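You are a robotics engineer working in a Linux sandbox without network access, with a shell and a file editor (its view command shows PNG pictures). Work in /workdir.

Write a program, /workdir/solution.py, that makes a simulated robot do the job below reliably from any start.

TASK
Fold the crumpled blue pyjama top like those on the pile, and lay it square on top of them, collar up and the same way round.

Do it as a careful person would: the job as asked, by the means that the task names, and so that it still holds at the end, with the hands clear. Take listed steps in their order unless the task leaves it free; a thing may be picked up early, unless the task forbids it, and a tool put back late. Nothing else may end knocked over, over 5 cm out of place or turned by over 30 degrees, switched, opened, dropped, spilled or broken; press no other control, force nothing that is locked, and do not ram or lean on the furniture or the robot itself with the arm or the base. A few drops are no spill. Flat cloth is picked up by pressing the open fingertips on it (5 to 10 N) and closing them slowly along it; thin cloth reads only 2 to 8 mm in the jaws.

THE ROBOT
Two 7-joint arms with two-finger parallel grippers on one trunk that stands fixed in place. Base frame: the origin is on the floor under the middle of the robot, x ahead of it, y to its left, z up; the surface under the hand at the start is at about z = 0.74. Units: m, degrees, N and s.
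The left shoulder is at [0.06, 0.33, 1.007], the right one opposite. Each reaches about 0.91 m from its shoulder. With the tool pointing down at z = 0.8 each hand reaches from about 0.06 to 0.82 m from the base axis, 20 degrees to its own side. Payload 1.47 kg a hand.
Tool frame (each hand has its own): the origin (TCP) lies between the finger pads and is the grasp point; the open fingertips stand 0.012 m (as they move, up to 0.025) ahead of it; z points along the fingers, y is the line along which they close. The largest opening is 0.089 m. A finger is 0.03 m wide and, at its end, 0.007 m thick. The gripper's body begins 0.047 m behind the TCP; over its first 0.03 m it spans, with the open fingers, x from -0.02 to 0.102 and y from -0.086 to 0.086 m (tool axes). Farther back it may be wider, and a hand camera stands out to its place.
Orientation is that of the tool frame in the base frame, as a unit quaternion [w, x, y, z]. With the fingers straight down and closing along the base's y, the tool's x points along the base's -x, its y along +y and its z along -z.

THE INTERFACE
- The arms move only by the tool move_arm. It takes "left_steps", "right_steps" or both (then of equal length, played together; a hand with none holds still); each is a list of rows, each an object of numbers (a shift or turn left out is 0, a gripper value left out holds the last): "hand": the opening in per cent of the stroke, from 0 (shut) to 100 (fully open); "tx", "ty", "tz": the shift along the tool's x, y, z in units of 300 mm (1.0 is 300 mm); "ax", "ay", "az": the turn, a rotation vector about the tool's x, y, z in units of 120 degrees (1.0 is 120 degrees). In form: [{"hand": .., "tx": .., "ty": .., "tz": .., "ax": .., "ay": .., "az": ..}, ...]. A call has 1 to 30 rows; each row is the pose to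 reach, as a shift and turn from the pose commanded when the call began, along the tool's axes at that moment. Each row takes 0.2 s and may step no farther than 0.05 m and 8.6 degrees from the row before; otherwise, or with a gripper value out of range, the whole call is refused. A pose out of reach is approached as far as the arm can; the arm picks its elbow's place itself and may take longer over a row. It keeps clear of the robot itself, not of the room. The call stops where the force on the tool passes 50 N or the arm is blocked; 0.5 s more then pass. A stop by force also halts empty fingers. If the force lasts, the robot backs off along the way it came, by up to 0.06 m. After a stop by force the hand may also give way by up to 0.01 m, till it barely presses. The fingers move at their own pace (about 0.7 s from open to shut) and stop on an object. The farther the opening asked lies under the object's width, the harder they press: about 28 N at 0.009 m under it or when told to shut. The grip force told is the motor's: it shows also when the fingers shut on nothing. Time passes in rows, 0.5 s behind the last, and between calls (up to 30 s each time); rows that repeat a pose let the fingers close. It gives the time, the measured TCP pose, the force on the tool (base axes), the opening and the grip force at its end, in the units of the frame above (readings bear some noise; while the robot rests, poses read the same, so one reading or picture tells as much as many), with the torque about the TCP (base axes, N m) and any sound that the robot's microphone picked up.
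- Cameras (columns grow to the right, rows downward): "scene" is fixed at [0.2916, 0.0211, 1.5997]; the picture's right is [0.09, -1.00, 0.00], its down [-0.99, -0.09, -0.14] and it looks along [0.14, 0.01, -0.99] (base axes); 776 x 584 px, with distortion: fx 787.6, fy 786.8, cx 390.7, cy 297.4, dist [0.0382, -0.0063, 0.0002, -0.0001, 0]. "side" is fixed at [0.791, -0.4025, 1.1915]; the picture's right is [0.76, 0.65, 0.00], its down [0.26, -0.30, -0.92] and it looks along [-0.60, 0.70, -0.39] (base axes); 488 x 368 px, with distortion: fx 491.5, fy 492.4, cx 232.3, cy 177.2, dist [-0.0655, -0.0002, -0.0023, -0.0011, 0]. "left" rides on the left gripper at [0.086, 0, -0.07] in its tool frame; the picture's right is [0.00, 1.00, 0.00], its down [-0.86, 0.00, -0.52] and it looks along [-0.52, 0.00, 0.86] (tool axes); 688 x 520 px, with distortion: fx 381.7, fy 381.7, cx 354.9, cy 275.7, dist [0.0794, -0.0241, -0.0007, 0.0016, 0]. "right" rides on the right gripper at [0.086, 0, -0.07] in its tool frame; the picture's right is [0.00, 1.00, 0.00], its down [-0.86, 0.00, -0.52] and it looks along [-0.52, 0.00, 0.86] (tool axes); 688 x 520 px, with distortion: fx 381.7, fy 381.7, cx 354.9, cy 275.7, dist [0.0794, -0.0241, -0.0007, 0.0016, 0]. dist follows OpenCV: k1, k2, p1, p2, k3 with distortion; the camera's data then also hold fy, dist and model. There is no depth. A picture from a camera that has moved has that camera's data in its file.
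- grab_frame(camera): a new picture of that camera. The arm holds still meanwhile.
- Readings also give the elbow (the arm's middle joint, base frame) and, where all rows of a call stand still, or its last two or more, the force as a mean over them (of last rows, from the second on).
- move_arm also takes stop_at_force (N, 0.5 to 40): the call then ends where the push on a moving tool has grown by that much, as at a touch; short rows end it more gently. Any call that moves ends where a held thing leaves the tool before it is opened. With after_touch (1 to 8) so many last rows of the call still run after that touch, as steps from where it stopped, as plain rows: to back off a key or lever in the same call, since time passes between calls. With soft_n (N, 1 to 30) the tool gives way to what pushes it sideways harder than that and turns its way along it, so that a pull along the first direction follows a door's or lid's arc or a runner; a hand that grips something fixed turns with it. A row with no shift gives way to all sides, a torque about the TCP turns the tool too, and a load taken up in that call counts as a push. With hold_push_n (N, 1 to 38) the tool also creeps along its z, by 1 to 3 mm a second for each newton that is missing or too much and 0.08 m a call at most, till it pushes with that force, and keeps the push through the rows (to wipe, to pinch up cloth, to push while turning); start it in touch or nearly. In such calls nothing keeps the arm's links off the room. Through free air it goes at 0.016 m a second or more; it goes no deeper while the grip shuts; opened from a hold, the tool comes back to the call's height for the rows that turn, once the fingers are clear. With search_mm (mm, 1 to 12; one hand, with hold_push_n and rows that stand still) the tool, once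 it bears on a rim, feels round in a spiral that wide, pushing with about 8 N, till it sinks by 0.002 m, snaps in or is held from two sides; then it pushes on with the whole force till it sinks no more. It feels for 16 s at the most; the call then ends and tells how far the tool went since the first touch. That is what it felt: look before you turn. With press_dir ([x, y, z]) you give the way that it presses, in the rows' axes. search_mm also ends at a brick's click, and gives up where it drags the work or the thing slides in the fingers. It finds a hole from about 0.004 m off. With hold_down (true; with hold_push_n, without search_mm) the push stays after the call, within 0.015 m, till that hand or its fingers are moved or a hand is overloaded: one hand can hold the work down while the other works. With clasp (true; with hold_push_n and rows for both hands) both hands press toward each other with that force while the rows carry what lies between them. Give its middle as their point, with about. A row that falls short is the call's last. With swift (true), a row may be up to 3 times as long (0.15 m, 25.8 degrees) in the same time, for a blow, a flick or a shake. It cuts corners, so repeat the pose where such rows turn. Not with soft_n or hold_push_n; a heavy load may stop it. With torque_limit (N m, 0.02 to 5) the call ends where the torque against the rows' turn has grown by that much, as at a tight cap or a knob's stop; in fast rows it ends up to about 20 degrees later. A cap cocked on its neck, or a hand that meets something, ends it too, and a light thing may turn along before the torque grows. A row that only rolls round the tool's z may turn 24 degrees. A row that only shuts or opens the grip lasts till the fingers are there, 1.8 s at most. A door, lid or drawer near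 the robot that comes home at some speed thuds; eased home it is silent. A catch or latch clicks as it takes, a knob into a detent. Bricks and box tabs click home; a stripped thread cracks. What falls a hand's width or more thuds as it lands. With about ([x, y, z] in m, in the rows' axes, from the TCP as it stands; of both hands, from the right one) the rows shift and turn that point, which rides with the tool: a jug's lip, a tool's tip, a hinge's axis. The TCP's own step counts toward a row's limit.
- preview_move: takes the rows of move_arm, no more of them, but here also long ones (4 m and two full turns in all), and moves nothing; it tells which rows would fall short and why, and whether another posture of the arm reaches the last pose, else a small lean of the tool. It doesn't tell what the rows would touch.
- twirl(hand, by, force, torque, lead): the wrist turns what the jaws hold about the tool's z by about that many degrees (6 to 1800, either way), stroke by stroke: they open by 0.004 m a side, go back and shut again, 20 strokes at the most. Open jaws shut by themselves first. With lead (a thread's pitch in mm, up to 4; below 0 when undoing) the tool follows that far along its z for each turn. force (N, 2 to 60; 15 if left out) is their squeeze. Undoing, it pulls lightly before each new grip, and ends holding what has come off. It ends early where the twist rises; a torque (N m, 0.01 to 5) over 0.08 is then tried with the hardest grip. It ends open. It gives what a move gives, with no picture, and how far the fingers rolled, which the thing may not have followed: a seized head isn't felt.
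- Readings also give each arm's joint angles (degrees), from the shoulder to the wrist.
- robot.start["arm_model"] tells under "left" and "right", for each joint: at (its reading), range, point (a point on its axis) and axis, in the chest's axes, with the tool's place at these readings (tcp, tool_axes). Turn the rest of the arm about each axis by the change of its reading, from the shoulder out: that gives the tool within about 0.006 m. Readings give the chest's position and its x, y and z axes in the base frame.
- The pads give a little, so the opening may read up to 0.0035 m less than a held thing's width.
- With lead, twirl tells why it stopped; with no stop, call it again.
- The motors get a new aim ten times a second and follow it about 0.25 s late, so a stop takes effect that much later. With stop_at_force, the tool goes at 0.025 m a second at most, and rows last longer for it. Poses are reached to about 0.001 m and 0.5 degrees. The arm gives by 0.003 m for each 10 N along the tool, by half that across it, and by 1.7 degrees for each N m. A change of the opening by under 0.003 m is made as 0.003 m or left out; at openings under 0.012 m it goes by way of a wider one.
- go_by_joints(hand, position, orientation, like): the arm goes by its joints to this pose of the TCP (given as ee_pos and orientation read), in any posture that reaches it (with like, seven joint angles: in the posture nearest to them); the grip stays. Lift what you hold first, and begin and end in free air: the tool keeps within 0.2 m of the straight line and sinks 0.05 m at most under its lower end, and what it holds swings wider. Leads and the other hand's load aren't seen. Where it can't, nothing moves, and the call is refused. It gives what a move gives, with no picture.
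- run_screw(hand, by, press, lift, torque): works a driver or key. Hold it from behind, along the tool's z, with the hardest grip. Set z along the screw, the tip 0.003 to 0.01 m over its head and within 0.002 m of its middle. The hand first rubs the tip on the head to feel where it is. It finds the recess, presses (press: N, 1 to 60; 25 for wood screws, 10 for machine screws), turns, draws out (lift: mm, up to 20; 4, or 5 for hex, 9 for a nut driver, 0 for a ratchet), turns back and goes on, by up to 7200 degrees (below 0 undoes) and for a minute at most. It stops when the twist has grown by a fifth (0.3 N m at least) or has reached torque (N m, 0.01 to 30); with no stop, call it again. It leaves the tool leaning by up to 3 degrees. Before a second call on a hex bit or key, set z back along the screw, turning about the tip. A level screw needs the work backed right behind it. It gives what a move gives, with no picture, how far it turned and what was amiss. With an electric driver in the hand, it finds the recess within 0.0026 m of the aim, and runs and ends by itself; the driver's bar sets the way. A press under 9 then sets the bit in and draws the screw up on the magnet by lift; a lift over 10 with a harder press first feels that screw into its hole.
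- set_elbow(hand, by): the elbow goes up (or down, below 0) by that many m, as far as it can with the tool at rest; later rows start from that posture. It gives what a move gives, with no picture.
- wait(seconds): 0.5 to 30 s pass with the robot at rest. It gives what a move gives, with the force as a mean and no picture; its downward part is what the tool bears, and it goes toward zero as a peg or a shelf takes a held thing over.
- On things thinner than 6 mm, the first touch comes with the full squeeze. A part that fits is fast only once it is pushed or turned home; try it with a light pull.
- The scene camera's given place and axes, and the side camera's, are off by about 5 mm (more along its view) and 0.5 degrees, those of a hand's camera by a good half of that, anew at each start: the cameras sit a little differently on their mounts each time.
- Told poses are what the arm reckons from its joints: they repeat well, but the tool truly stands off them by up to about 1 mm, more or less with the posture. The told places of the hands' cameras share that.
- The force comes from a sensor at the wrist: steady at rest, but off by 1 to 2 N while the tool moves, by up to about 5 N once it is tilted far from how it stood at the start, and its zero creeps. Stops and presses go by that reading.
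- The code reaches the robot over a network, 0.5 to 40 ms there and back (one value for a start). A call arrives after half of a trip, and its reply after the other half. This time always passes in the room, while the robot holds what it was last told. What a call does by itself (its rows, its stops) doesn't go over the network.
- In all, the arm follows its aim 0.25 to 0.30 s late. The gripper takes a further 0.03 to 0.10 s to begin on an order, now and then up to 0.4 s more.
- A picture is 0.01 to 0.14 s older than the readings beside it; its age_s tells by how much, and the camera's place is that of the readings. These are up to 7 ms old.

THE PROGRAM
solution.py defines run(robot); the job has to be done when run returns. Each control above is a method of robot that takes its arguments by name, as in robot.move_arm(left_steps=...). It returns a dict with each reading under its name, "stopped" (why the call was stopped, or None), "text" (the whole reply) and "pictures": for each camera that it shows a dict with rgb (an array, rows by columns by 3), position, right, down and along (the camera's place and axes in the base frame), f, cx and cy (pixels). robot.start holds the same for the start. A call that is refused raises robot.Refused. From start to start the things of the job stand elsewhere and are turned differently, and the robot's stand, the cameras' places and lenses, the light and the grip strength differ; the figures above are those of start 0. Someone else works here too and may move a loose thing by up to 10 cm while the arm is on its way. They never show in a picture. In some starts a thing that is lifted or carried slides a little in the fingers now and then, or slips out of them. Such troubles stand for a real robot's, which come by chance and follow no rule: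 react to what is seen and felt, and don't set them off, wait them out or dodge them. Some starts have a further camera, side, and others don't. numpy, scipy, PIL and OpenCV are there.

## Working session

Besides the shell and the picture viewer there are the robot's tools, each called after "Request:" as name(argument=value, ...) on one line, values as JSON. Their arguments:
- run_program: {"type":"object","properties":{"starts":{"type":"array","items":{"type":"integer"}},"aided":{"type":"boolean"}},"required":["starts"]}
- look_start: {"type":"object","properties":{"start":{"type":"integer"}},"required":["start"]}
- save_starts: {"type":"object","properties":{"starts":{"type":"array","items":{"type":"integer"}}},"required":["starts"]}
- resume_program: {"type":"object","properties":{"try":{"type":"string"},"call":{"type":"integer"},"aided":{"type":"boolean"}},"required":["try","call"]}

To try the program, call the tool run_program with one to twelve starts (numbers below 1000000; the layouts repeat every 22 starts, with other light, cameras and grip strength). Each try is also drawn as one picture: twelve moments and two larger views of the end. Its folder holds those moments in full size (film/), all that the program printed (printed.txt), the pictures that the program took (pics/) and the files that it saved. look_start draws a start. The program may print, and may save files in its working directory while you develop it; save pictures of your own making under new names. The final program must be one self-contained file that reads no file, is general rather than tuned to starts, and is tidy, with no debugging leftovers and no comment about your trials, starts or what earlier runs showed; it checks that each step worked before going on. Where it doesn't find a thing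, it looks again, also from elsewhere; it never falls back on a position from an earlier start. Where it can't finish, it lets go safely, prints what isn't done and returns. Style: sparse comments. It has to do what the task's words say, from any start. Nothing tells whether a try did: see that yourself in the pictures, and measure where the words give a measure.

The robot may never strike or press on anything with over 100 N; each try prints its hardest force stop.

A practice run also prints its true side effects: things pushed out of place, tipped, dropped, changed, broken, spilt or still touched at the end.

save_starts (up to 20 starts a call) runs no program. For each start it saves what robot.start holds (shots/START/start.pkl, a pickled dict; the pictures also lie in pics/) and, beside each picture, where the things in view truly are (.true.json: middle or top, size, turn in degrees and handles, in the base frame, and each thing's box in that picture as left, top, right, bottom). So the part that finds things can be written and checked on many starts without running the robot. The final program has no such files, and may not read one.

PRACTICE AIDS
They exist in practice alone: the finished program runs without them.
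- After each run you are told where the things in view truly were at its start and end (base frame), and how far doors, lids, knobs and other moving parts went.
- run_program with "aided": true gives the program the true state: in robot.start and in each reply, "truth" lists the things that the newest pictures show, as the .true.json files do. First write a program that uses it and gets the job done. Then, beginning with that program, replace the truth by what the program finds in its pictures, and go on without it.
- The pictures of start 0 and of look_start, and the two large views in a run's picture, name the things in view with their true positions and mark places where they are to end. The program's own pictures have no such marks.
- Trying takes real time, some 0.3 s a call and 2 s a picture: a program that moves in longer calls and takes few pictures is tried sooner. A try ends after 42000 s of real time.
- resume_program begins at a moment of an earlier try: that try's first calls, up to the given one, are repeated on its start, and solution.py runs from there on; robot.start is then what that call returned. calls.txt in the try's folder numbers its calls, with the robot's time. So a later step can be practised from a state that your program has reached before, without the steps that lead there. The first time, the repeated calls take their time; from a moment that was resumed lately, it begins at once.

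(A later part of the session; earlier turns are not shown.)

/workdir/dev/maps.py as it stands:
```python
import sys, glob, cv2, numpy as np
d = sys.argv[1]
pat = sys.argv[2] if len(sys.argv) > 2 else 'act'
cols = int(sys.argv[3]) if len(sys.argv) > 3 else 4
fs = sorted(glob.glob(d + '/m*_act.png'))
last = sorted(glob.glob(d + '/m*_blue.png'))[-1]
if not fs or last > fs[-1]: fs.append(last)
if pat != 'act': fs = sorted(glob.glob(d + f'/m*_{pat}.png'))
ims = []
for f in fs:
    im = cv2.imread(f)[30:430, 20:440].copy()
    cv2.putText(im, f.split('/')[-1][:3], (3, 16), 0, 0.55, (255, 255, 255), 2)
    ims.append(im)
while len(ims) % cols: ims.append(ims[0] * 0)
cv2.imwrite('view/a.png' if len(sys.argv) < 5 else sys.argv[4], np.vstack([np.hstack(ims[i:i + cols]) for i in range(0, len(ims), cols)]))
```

Request:
run_program(starts=[22,30,31,29,36,23])

```text
start 22: the program ran to its end; ended at 431 s after 291 calls; force stops 0; side effects: none; picture: runs/008_start22/film.png
truly, at the start (base frame, m): blue pyjama top middle [0.495, 0.055, 0.766], its own corners (two of the hem, then the upper outer ends) [[0.513, 0.049, 0.741], [0.477, 0.105, 0.741], [0.453, 0.141, 0.745], [0.564, -0.016, 0.741]], the middle of its top edge [0.49, 0.17, 0.741], 24% lying open; folded green pyjama top middle [0.451, -0.315, 0.771], turned -89.0 degrees; folded yellow pyjama top middle [0.45, -0.323, 0.75], turned -91.0 degrees
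truly, at the end (base frame, m): blue pyjama top middle [0.444, -0.322, 0.797], its own corners (two of the hem, then the upper outer ends) [[0.569, -0.239, 0.78], [0.536, -0.319, 0.796], [0.479, -0.3, 0.801], [0.502, -0.341, 0.798]], the middle of its top edge [0.542, -0.35, 0.816], 26% lying open; folded green pyjama top middle [0.451, -0.315, 0.771], turned -89.0 degrees; folded yellow pyjama top middle [0.45, -0.323, 0.75], turned -91.0 degrees

start 30: the program ran to its end; ended at 453 s after 289 calls; force stops 0; side effects: none; picture: runs/008_start30/film.png
truly, at the start (base frame, m): blue pyjama top middle [0.595, -0.043, 0.766], its own corners (two of the hem, then the upper outer ends) [[0.609, -0.056, 0.741], [0.601, 0.01, 0.741], [0.595, 0.052, 0.745], [0.626, -0.137, 0.741]], the middle of its top edge [0.641, 0.063, 0.741], 24% lying open; folded green pyjama top middle [0.501, -0.365, 0.771], turned -89.0 degrees; folded yellow pyjama top middle [0.5, -0.373, 0.75], turned -91.0 degrees
truly, at the end (base frame, m): blue pyjama top middle [0.532, 0.016, 0.745], its own corners (two of the hem, then the upper outer ends) [[0.794, -0.011, 0.752], [0.599, -0.243, 0.746], [0.352, -0.033, 0.741], [0.596, 0.191, 0.741]], the middle of its top edge [0.38, 0.139, 0.742], 89% lying open
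The top is not folded and stacked: time

start 31: the program ran to its end; ended at 15 s after 9 calls; force stops 0; side effects: none; picture: runs/008_start31/film.png
truly, at the start (base frame, m): blue pyjama top middle [0.636, -0.296, 0.766], its own corners (two of the hem, then the upper outer ends) [[0.653, -0.302, 0.741], [0.618, -0.245, 0.741], [0.595, -0.21, 0.745], [0.703, -0.368, 0.741]], the middle of its top edge [0.632, -0.181, 0.741], 24% lying open; folded green pyjama top middle [0.601, -0.665, 0.771], turned -89.0 degrees
truly, at the end (base frame, m): blue pyjama top middle [0.636, -0.296, 0.766], its own corners (two of the hem, then the upper outer ends) [[0.653, -0.302, 0.741], [0.618, -0.245, 0.741], [0.595, -0.21, 0.745], [0.703, -0.368, 0.741]], the middle of its top edge [0.632, -0.181, 0.741], 24% lying open
The top is not folded and stacked: stopped in row 9 (left hand): the arm was blocked (forearm on something outside); the commanded pose is now the measured one

start 29: the program ran to its end; ended at 488 s after 301 calls; force stops 1, the hardest at 50 N; side effects: none; picture: runs/008_start29/film.png
truly, at the start (base frame, m): blue pyjama top middle [0.622, 0.176, 0.766], its own corners (two of the hem, then the upper outer ends) [[0.636, 0.163, 0.741], [0.628, 0.229, 0.741], [0.621, 0.271, 0.745], [0.654, 0.082, 0.741]], the middle of its top edge [0.667, 0.282, 0.741], 24% lying open; folded green pyjama top middle [0.601, -0.215, 0.771], turned -89.0 degrees; folded yellow pyjama top middle [0.6, -0.224, 0.75], turned -91.0 degrees
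truly, at the end (base frame, m): blue pyjama top middle [0.596, 0.083, 0.754], its own corners (two of the hem, then the upper outer ends) [[0.594, 0.151, 0.753], [0.706, 0.31, 0.746], [0.707, 0.183, 0.748], [0.457, -0.139, 0.742]], the middle of its top edge [0.604, -0.018, 0.742], 43% lying open
The top is not folded and stacked: time

start 36: the program ran to its end; ended at 429 s after 268 calls; force stops 0; side effects: none; picture: runs/008_start36/film.png
truly, at the start (base frame, m): blue pyjama top middle [0.683, 0.263, 0.766], its own corners (two of the hem, then the upper outer ends) [[0.7, 0.255, 0.741], [0.673, 0.316, 0.741], [0.655, 0.354, 0.745], [0.741, 0.182, 0.741]], the middle of its top edge [0.696, 0.377, 0.741], 24% lying open; folded green pyjama top middle [0.601, -0.115, 0.771], turned -89.0 degrees; folded yellow pyjama top middle [0.6, -0.123, 0.75], turned -91.0 degrees
truly, at the end (base frame, m): blue pyjama top middle [0.643, 0.23, 0.745], its own corners (two of the hem, then the upper outer ends) [[0.815, 0.045, 0.75], [0.552, 0.042, 0.742], [0.393, 0.324, 0.741], [0.827, 0.365, 0.764]], the middle of its top edge [0.632, 0.419, 0.742], 87% lying open
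The top is not folded and stacked: time

start 23: the program ran to its end; ended at 438 s after 267 calls; force stops 0; side effects: none; picture: runs/008_start23/film.png
truly, at the start (base frame, m): blue pyjama top middle [0.627, 0.295, 0.766], its own corners (two of the hem, then the upper outer ends) [[0.645, 0.293, 0.741], [0.6, 0.341, 0.741], [0.57, 0.371, 0.745], [0.708, 0.238, 0.741]], the middle of its top edge [0.6, 0.407, 0.741], 24% lying open; folded green pyjama top middle [0.551, -0.065, 0.771], turned -89.0 degrees; folded yellow pyjama top middle [0.55, -0.073, 0.75], turned -91.0 degrees
truly, at the end (base frame, m): blue pyjama top middle [0.583, 0.293, 0.745], its own corners (two of the hem, then the upper outer ends) [[0.709, 0.082, 0.75], [0.466, 0.102, 0.744], [0.346, 0.425, 0.748], [0.822, 0.36, 0.758]], the middle of its top edge [0.597, 0.478, 0.742], 87% lying open
The top is not folded and stacked: time
```

```bash
cd /workdir; python dev/maps.py runs/008_start22 act 5 view/a.png; python dev/maps.py runs/008_start30 act 5 view/b.png; python dev/maps.py runs/008_start29 act 5 view/c.png;  python dev/maps.py runs/008_start36 act 5 view/d.png; python dev/maps.py runs/008_start23 act 5 view/e.png; cut -c1-250 runs/008_start31/log.txt; grep -v '^   #\|PICS\|FOUND' runs/008_start22/log.txt | cut -c1-230
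```

```text
   #1 4.5s r12 go_b0 L [0.528, -0.053, 1.234] F[0.4, -0.6, -2.9] g88.7 q[59, 11, -13, 70, -22, 74, 48] 
   #2 8.3s r24 go_b0 R [0.528, -0.452, 1.234] F[-0.1, 0.2, -0.6] g88.7 q[-18, -19, 0, 105, 12, 62, -21] 
   #3 9.3s r28 move1 L [0.528, -0.053, 1.234] F[0.5, -0.5, -2.8] g88.7 q[59, 11, -13, 70, -22, 74, 48] R [0.527, -0.453, 1.234] F[-0.2, 0.2, -1.0] g88.7 q[-18, -20, 0, 106, 11, 61, -21] 
   #6 10.9s r35 move5 L [0.355, -0.053, 1.258] F[0.2, -0.4, -0.3] g88.7 q[62, 9, -7, 56, -6, 108, 53] R [0.355, -0.452, 1.258] F[-0.2, 0.3, -0.3] g88.7 q[-20, -26, -3, 94, 2, 103, -22] 
FOUND blue top pics 4 z 0.750 area 0.0331 centre [0.632, -0.292] long [0.264]
FOUND pile pics 4 z 0.780 area 0.0357 centre [0.598, -0.663] long [0.249]
   #9 15.4s r52 move10 L [0.383, 0.242, 1.2] F[0.6, 0.0, -0.9] g88.7 q[50, -32, -19, 107, -15, 95, 29] STOP stopped in row 9 (left hand): the arm was blocked (forearm on something outside); the commanded pose is now the measured one
       ['the left forearm leant on something, up to 25 N']
SET DOWN <run_path>.Trouble: stopped in row 9 (left hand): the arm was blocked (forearm on something outside); the commanded pose is now the measured one
END 15.4 None
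BOX centre [0.45, -0.315] axis 2.0 w 0.174 l 0.211 fill 0.96 spill 0.004
SURVEY edge 0.255 height 0.7383 pile 0.7797 None
FIT n106 motif False err 3.68 worst 0.290 centre [0.622, 0.113] turn 260.6 crease 0 offset 1.000
FIT n106 motif False err 2.32 worst 0.213 centre [0.425, -0.065] turn 200.7 crease -3 offset -0.008
ACT cost 0.0 strip {'right': [0.58, -0.02, 0.75, 46.82, 0.0, 0.0]} -> {'right': [0.64, -0.2, 0.76, 46.82, -15.0, 25.98]} {}
FIT n123 motif False err 2.98 worst 0.229 centre [0.475, -0.116] turn 155.5 crease 0 offset 1.000
FIT n123 motif False err 1.33 worst 0.091 centre [0.606, 0.019] turn 41.8 crease 1 offset -0.005
ACT cost 1.1 ends {'left': [0.42, 0.12, 0.75, 36.7, 0.0, 0.0], 'right': [0.63, -0.21, 0.75, 15.11, 0.0, 0.0]} -> {'left': [0.74, 0.25, 0.75, -5.99, -4.23, 2.14], 'right': [0.66, -0.21, 0.76, -27.59, -20.73, 7.05]} {}
FIT n148 motif False err 1.22 worst 0.103 centre [0.599, 0.015] turn 269.2 crease 0 offset 1.000
FIT n148 motif False err 0.08 worst 0.017 centre [0.601, 0.015] turn 268.7 crease 84 offset 0.114
   hold (('hem', 1), ('cuff', 1)) front 0.3 37.0 flaws [0.0, 1.0]
   hold (('hem', -1), ('cuff', -1)) front 0.3 35.9 flaws [0.0, 1.0]
   hold (('hem', 1), ('hem', -1)) front 0.3 10.9 flaws [0.0, 0.0]
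   hold (('cuff', 1), ('cuff', -1)) front 0.3 49.3 flaws [1.0, 1.0]
ACT cost 10.9  {'left': [0.42, 0.15, 0.75, -76.25, 0.0, 0.0], 'right': [0.41, -0.12, 0.75, 88.75, 0.0, 0.0]} -> {'left': [0.41, 0.27, 0.75, -95.72, 7.45, -6.95], 'right': [0.32, 0.04, 0.76, 69.28, 28.19, -10.26]} {}
FIT n145 motif False err 0.85 worst 0.058 centre [0.537, 0.1] turn 250.5 crease 0 offset 1.000
READY False misses 0 corners [0.008, 0.046, 0.016, 0.059] neck 0.009 hem 0.016 strain 4.3
   hold (('hem', 1), ('cuff', 1)) front 0.0 40.1 flaws [0.4, 1.0]
   hold (('hem', -1), ('cuff', -1)) front 0.0 None flaws [0.4, 1.0]
   hold (('hem', 1), ('hem', -1)) front 0.0 30.8 flaws [0.4, 0.4]
   hold (('cuff', 1), ('cuff', -1)) front 0.0 55.1 flaws [1.0, 1.0]
ACT cost 30.8  {'left': [0.42, 0.29, 0.75, 55.51, 0.0, 0.0], 'right': [0.32, 0.03, 0.75, 70.51, 0.0, 0.0]} -> {'left': [0.41, 0.27, 0.75, 56.18, 7.46, -6.92], 'right': [0.32, 0.04, 0.76, 71.18, 28.19, -10.26]} {}
       ['left hand out of reach, approached as far as the arm can: row 1']
FIT n145 motif False err 0.75 worst 0.047 centre [0.529, 0.101] turn 250.6 crease 0 offset 1.000
READY True misses 1 corners [0.005, 0.054, 0.025, 0.048] neck 0.01 hem 0.011 strain 4.2
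FLAT at call 92
ACT cost 0.2  {'left': [0.31, 0.02, 0.75, -20.32, 0.0, 0.0], 'right': [0.61, -0.08, 0.75, -20.32, 0.0, 0.0]} -> {'left': [0.34, 0.11, 0.76, -20.32, -13.89, -37.51], 'right': [0.65, 0.01, 0.76, -20.32, 9.52, -24.07]} {}
       ['left hand out of reach, approached as far as the arm can: row 1']
FIT n105 motif False err 0.04 worst 0.011 centre [0.528, 0.102] turn 250.8 crease 0 offset 1.000
ACT cost 6.8  {'left': [0.42, 0.28, 0.75, -18.29, 0.0, -0.0], 'right': [0.71, 0.22, 0.75, 41.71, 26.13, 23.29]} -> {'left': [0.39, 0.19, 0.77, -18.29, 12.55, 37.98], 'right': [0.68, 0.12, 0.76, 41.71, 20.63, 26.38]} {}
       ['left hand out of reach, approached as far as the arm can: row 1']
FIT n89 motif False err 0.03 worst 0.004 centre [0.528, 0.102] turn 250.5 crease 0 offset 1.000
BOX centre [0.531, 0.096] axis -20.7 w 0.162 l 0.408 fill 1.01 spill 0.047
STRIP at call 121
SET DOWN <run_path>.Trouble: the sides are not folded to the width of the pile
FIT n130 motif False err 2.56 worst 0.228 centre [0.502, 0.021] turn 247.1 crease 0 offset 1.000
FIT n130 motif False err 0.55 worst 0.031 centre [0.498, 0.016] turn 246.1 crease -0 offset -0.000
   hold (('hem', 1), ('cuff', 1)) front 0.5 None flaws [0.4, 1.0]
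   hold (('hem', -1), ('cuff', -1)) front 0.5 None flaws [0.4, 1.0]
   hold (('hem', 1), ('hem', -1)) front 0.5 None flaws [0.4, 0.4]
   hold (('cuff', 1), ('cuff', -1)) front 0.5 None flaws [1.0, 1.0]
ACT cost 3.3 ends {'left': [0.33, 0.11, 0.75, 87.46, 0.0, 0.0], 'right': [0.72, 0.09, 0.75, 70.39, 6.71, 18.84]} -> {'left': [0.74, 0.25, 0.75, -8.56, -4.23, 2.14], 'right': [0.66, -0.21, 0.76, -25.63, -20.73, 7.05]} {}
       ['left hand out of reach, approached as far as the arm can: row 1']
SET DOWN <run_path>.Trouble: the cloth is not in the fingers
FIT n128 motif False err 2.61 worst 0.236 centre [0.503, 0.016] turn 246.3 crease 0 offset 1.000
FIT n128 motif False err 0.61 worst 0.035 centre [0.5, 0.013] turn 245.9 crease -1 offset -0.002
   hold (('hem', 1), ('cuff', 1)) front 0.51 None flaws [0.4, 1.0]
   hold (('hem', -1), ('cuff', -1)) front 0.51 None flaws [0.4, 1.0]
   hold (('hem', 1), ('hem', -1)) front 0.51 None flaws [0.4, 0.4]
   hold (('cuff', 1), ('cuff', -1)) front 0.51 None flaws [1.0, 1.0]
ACT cost 0.0 strip {'right': [0.37, 0.21, 0.75, 33.72, 0.0, 0.0]} -> {'right': [0.64, -0.2, 0.76, 33.72, -15.0, 25.98]} {}
FIT n122 motif False err 3.08 worst 0.298 centre [0.489, -0.1] turn 200.4 crease 0 offset 1.000
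FIT n122 motif False err 1.35 worst 0.148 centre [0.441, -0.099] turn 272.5 crease -45 offset 0.003
ACT cost 1.0 ends {'left': [0.45, 0.1, 0.75, 26.74, 0.0, 0.0], 'right': [0.64, -0.23, 0.75, 4.36, 0.0, 0.0]} -> {'left': [0.74, 0.25, 0.75, -13.5, -4.23, 2.14], 'right': [0.66, -0.21, 0.76, -35.88, -20.73, 7.05]} {}
       ['left hand out of reach, approached as far as the arm can: row 1']
FIT n143 motif False err 1.42 worst 0.176 centre [0.645, 0.031] turn 39.2 crease 0 offset 1.000
FIT n143 motif False err 0.22 worst 0.027 centre [0.649, 0.03] turn 38.6 crease -47 offset 0.073
   hold (('hem', 1), ('cuff', 1)) front 0.0 None flaws [0.4, 1.0]
   hold (('hem', -1), ('cuff', -1)) front 0.0 34.5 flaws [1.0, 0.0]
   hold (('hem', 1), ('hem', -1)) front 0.0 None flaws [0.4, 1.0]
   hold (('cuff', 1), ('cuff', -1)) front 0.0 37.3 flaws [1.0, 0.0]
ACT cost 34.5  {'left': [0.41, -0.02, 0.75, -44.92, 0.0, 0.0], 'right': [0.66, -0.18, 0.75, 12.38, 0.0, 0.0]} -> {'left': [0.38, 0.39, 0.76, -113.16, 12.85, -14.39], 'right': [0.32, 0.11, 0.76, -55.86, 27.62, -11.72]} {}
FIT n151 motif False err 0.46 worst 0.028 centre [0.494, 0.187] turn 327.0 crease 0 offset 1.000
READY True misses 0 corners [0.017, 0.001, 0.028, 0.007] neck 0.009 hem 0.01 strain 3.2
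FLAT at call 193
ACT cost 0.2  {'left': [0.37, 0.39, 0.75, 57.98, 0.0, 0.0], 'right': [0.31, 0.12, 0.75, 57.98, 0.0, 0.0]} -> {'left': [0.55, 0.28, 0.76, 57.98, -33.91, 21.21], 'right': [0.39, 0.07, 0.76, 57.98, -33.91, 21.21]} {}
       ['left hand out of reach, approached as far as the arm can: row 1']
FIT n114 motif False err 0.05 worst 0.006 centre [0.493, 0.184] turn 327.7 crease 0 offset 1.000
ACT cost 0.4  {'left': [0.73, 0.16, 0.75, 56.75, 0.0, 0.0], 'right': [0.52, -0.03, 0.75, 56.75, 0.0, 0.0]} -> {'left': [0.56, 0.27, 0.76, 56.75, 14.08, -19.67], 'right': [0.43, 0.02, 0.77, 56.75, 33.45, -21.93]} {}
FIT n88 motif False err 0.01 worst 0.002 centre [0.493, 0.185] turn 327.9 crease 0 offset 1.000
BOX centre [0.503, 0.184] axis 58.0 w 0.169 l 0.422 fill 0.94 spill 0.008
STRIP at call 225
ACT cost 6.4  {'left': [0.36, 0.04, 0.75, 13.02, 14.61, 3.38], 'right': [0.44, -0.01, 0.75, -31.98, -21.21, 13.24]} -> {'left': [0.53, 0.35, 0.78, 13.02, -12.19, -39.55], 'right': [0.63, 0.3, 0.78, -31.98, 14.89, 42.78]} {}
       ['left hand out of reach, approached as far as the arm can: row 1']
BOX centre [0.564, 0.284] axis 58.0 w 0.179 l 0.208 fill 0.94 spill 0.003
BUNDLE at call 241
BOX centre [0.449, -0.315] axis 1.5 w 0.173 l 0.211 fill 0.97 spill 0.004
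   shape fault 0.73
ACT cost 1.3  {'right': [0.51, 0.2, 0.75, -32.04, 12.73, 20.34]} -> {'right': [0.36, -0.32, 0.8, 91.51, 10.0, 0.26]} {}
BOX centre [0.447, -0.317] axis -0.5 w 0.191 l 0.216 fill 0.96 spill 0.009
   shape fault 0.72
   place fault 1.35 off [-0.002, -0.002] -2.0 out [0.001, 0.016] in [0.009, 0.001] motif [-0.0, 0.001]
   shape fault 0.72
ACT cost 2.0  {'right': [0.35, -0.32, 0.79, 89.55, 12.0, -0.1]} -> {'right': [0.36, -0.32, 0.8, 92.49, 5.0, 0.22]} {}
BOX centre [0.451, -0.323] axis 0.7 w 0.179 l 0.223 fill 0.94 spill 0.004
   shape fault 0.48
   place fault 0.85 off [0.002, -0.007] -0.8 out [0.003, 0.01] in [0.003, 0.01] motif [-0.016, 0.001]
DONE
END 429.6 None
```

View /workdir/view/a.png

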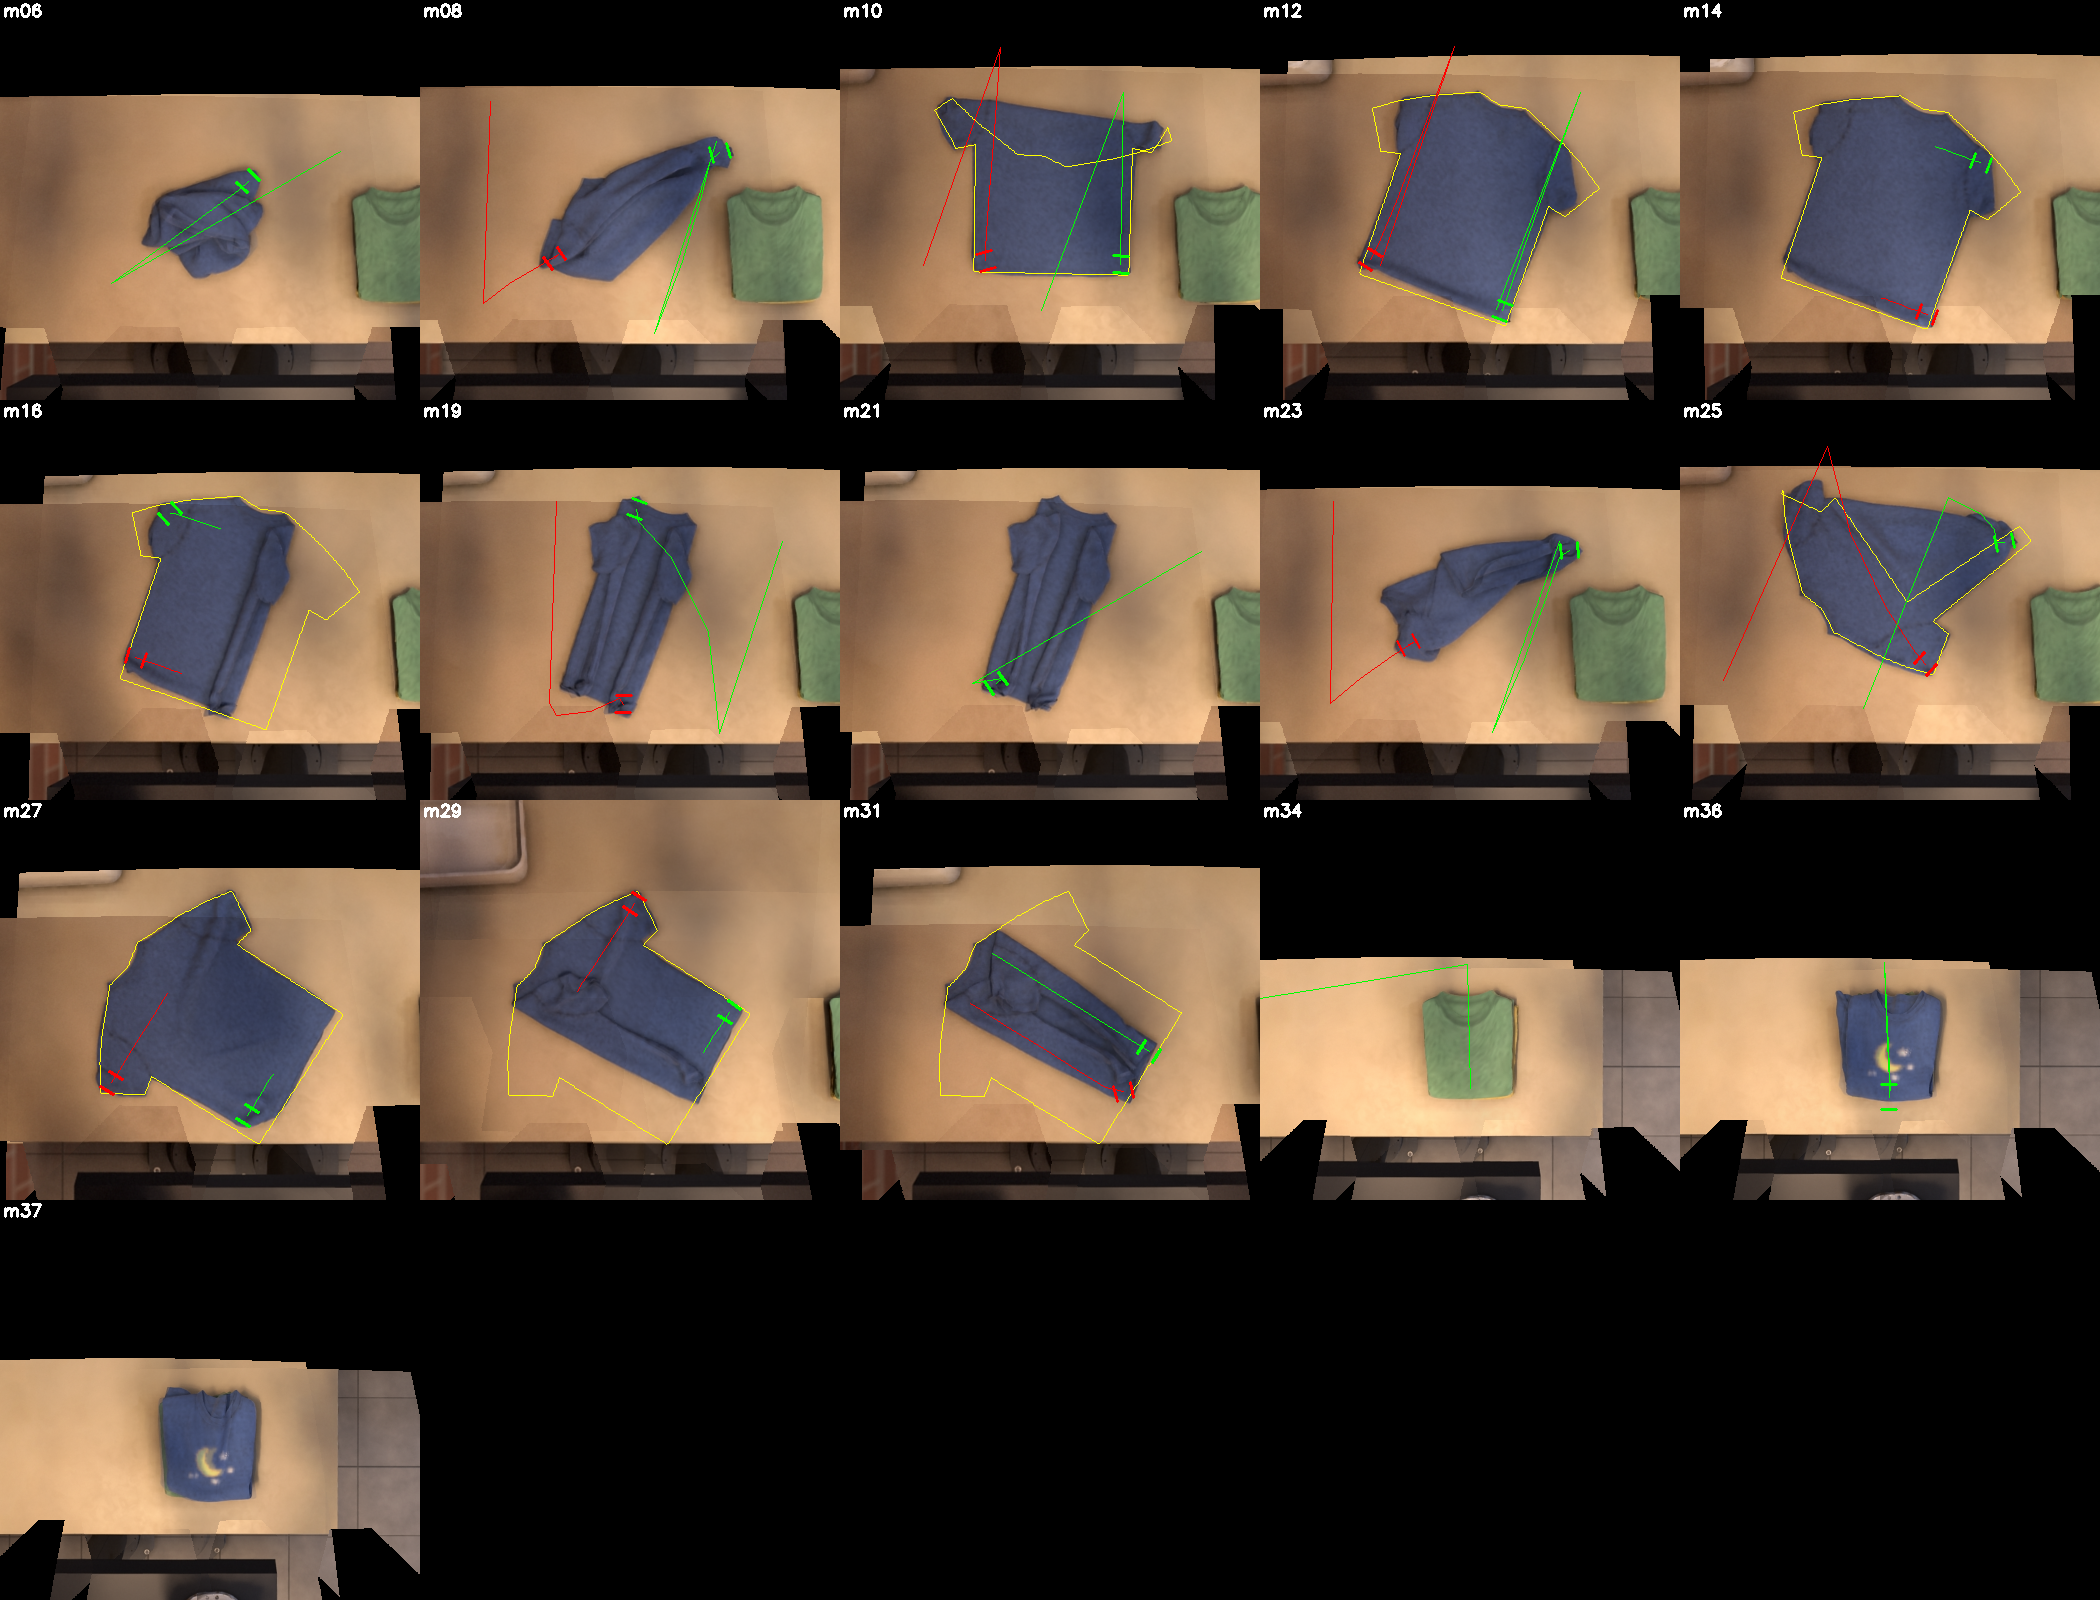

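```bash
cd /workdir; ls; wc -l src/*; ls runs | tail -30
```

```text
build.sh
dev
mock
pics
runs
shots
solution.py
src
src_006
src_007
start0
view
   68 src/a_head.py
  276 src/b_arms.py
  219 src/c_sight.py
  135 src/d_shirt.py
  165 src/e_eyes.py
  316 src/f_hands.py
  335 src/g_job.py
 1514 total
004_start19
004_start2
004_start3
004_start4
004_start6
004_start8
005_start0
005_start10
005_start13
005_start2
005_start3
005_start8
006_start0
006_start13
006_start16
006_start17
006_start21
006_start8
007_start0
007_start11
007_start13
007_start17
007_start21
007_start8
008_start22
008_start23
008_start29
008_start30
008_start31
008_start36
```

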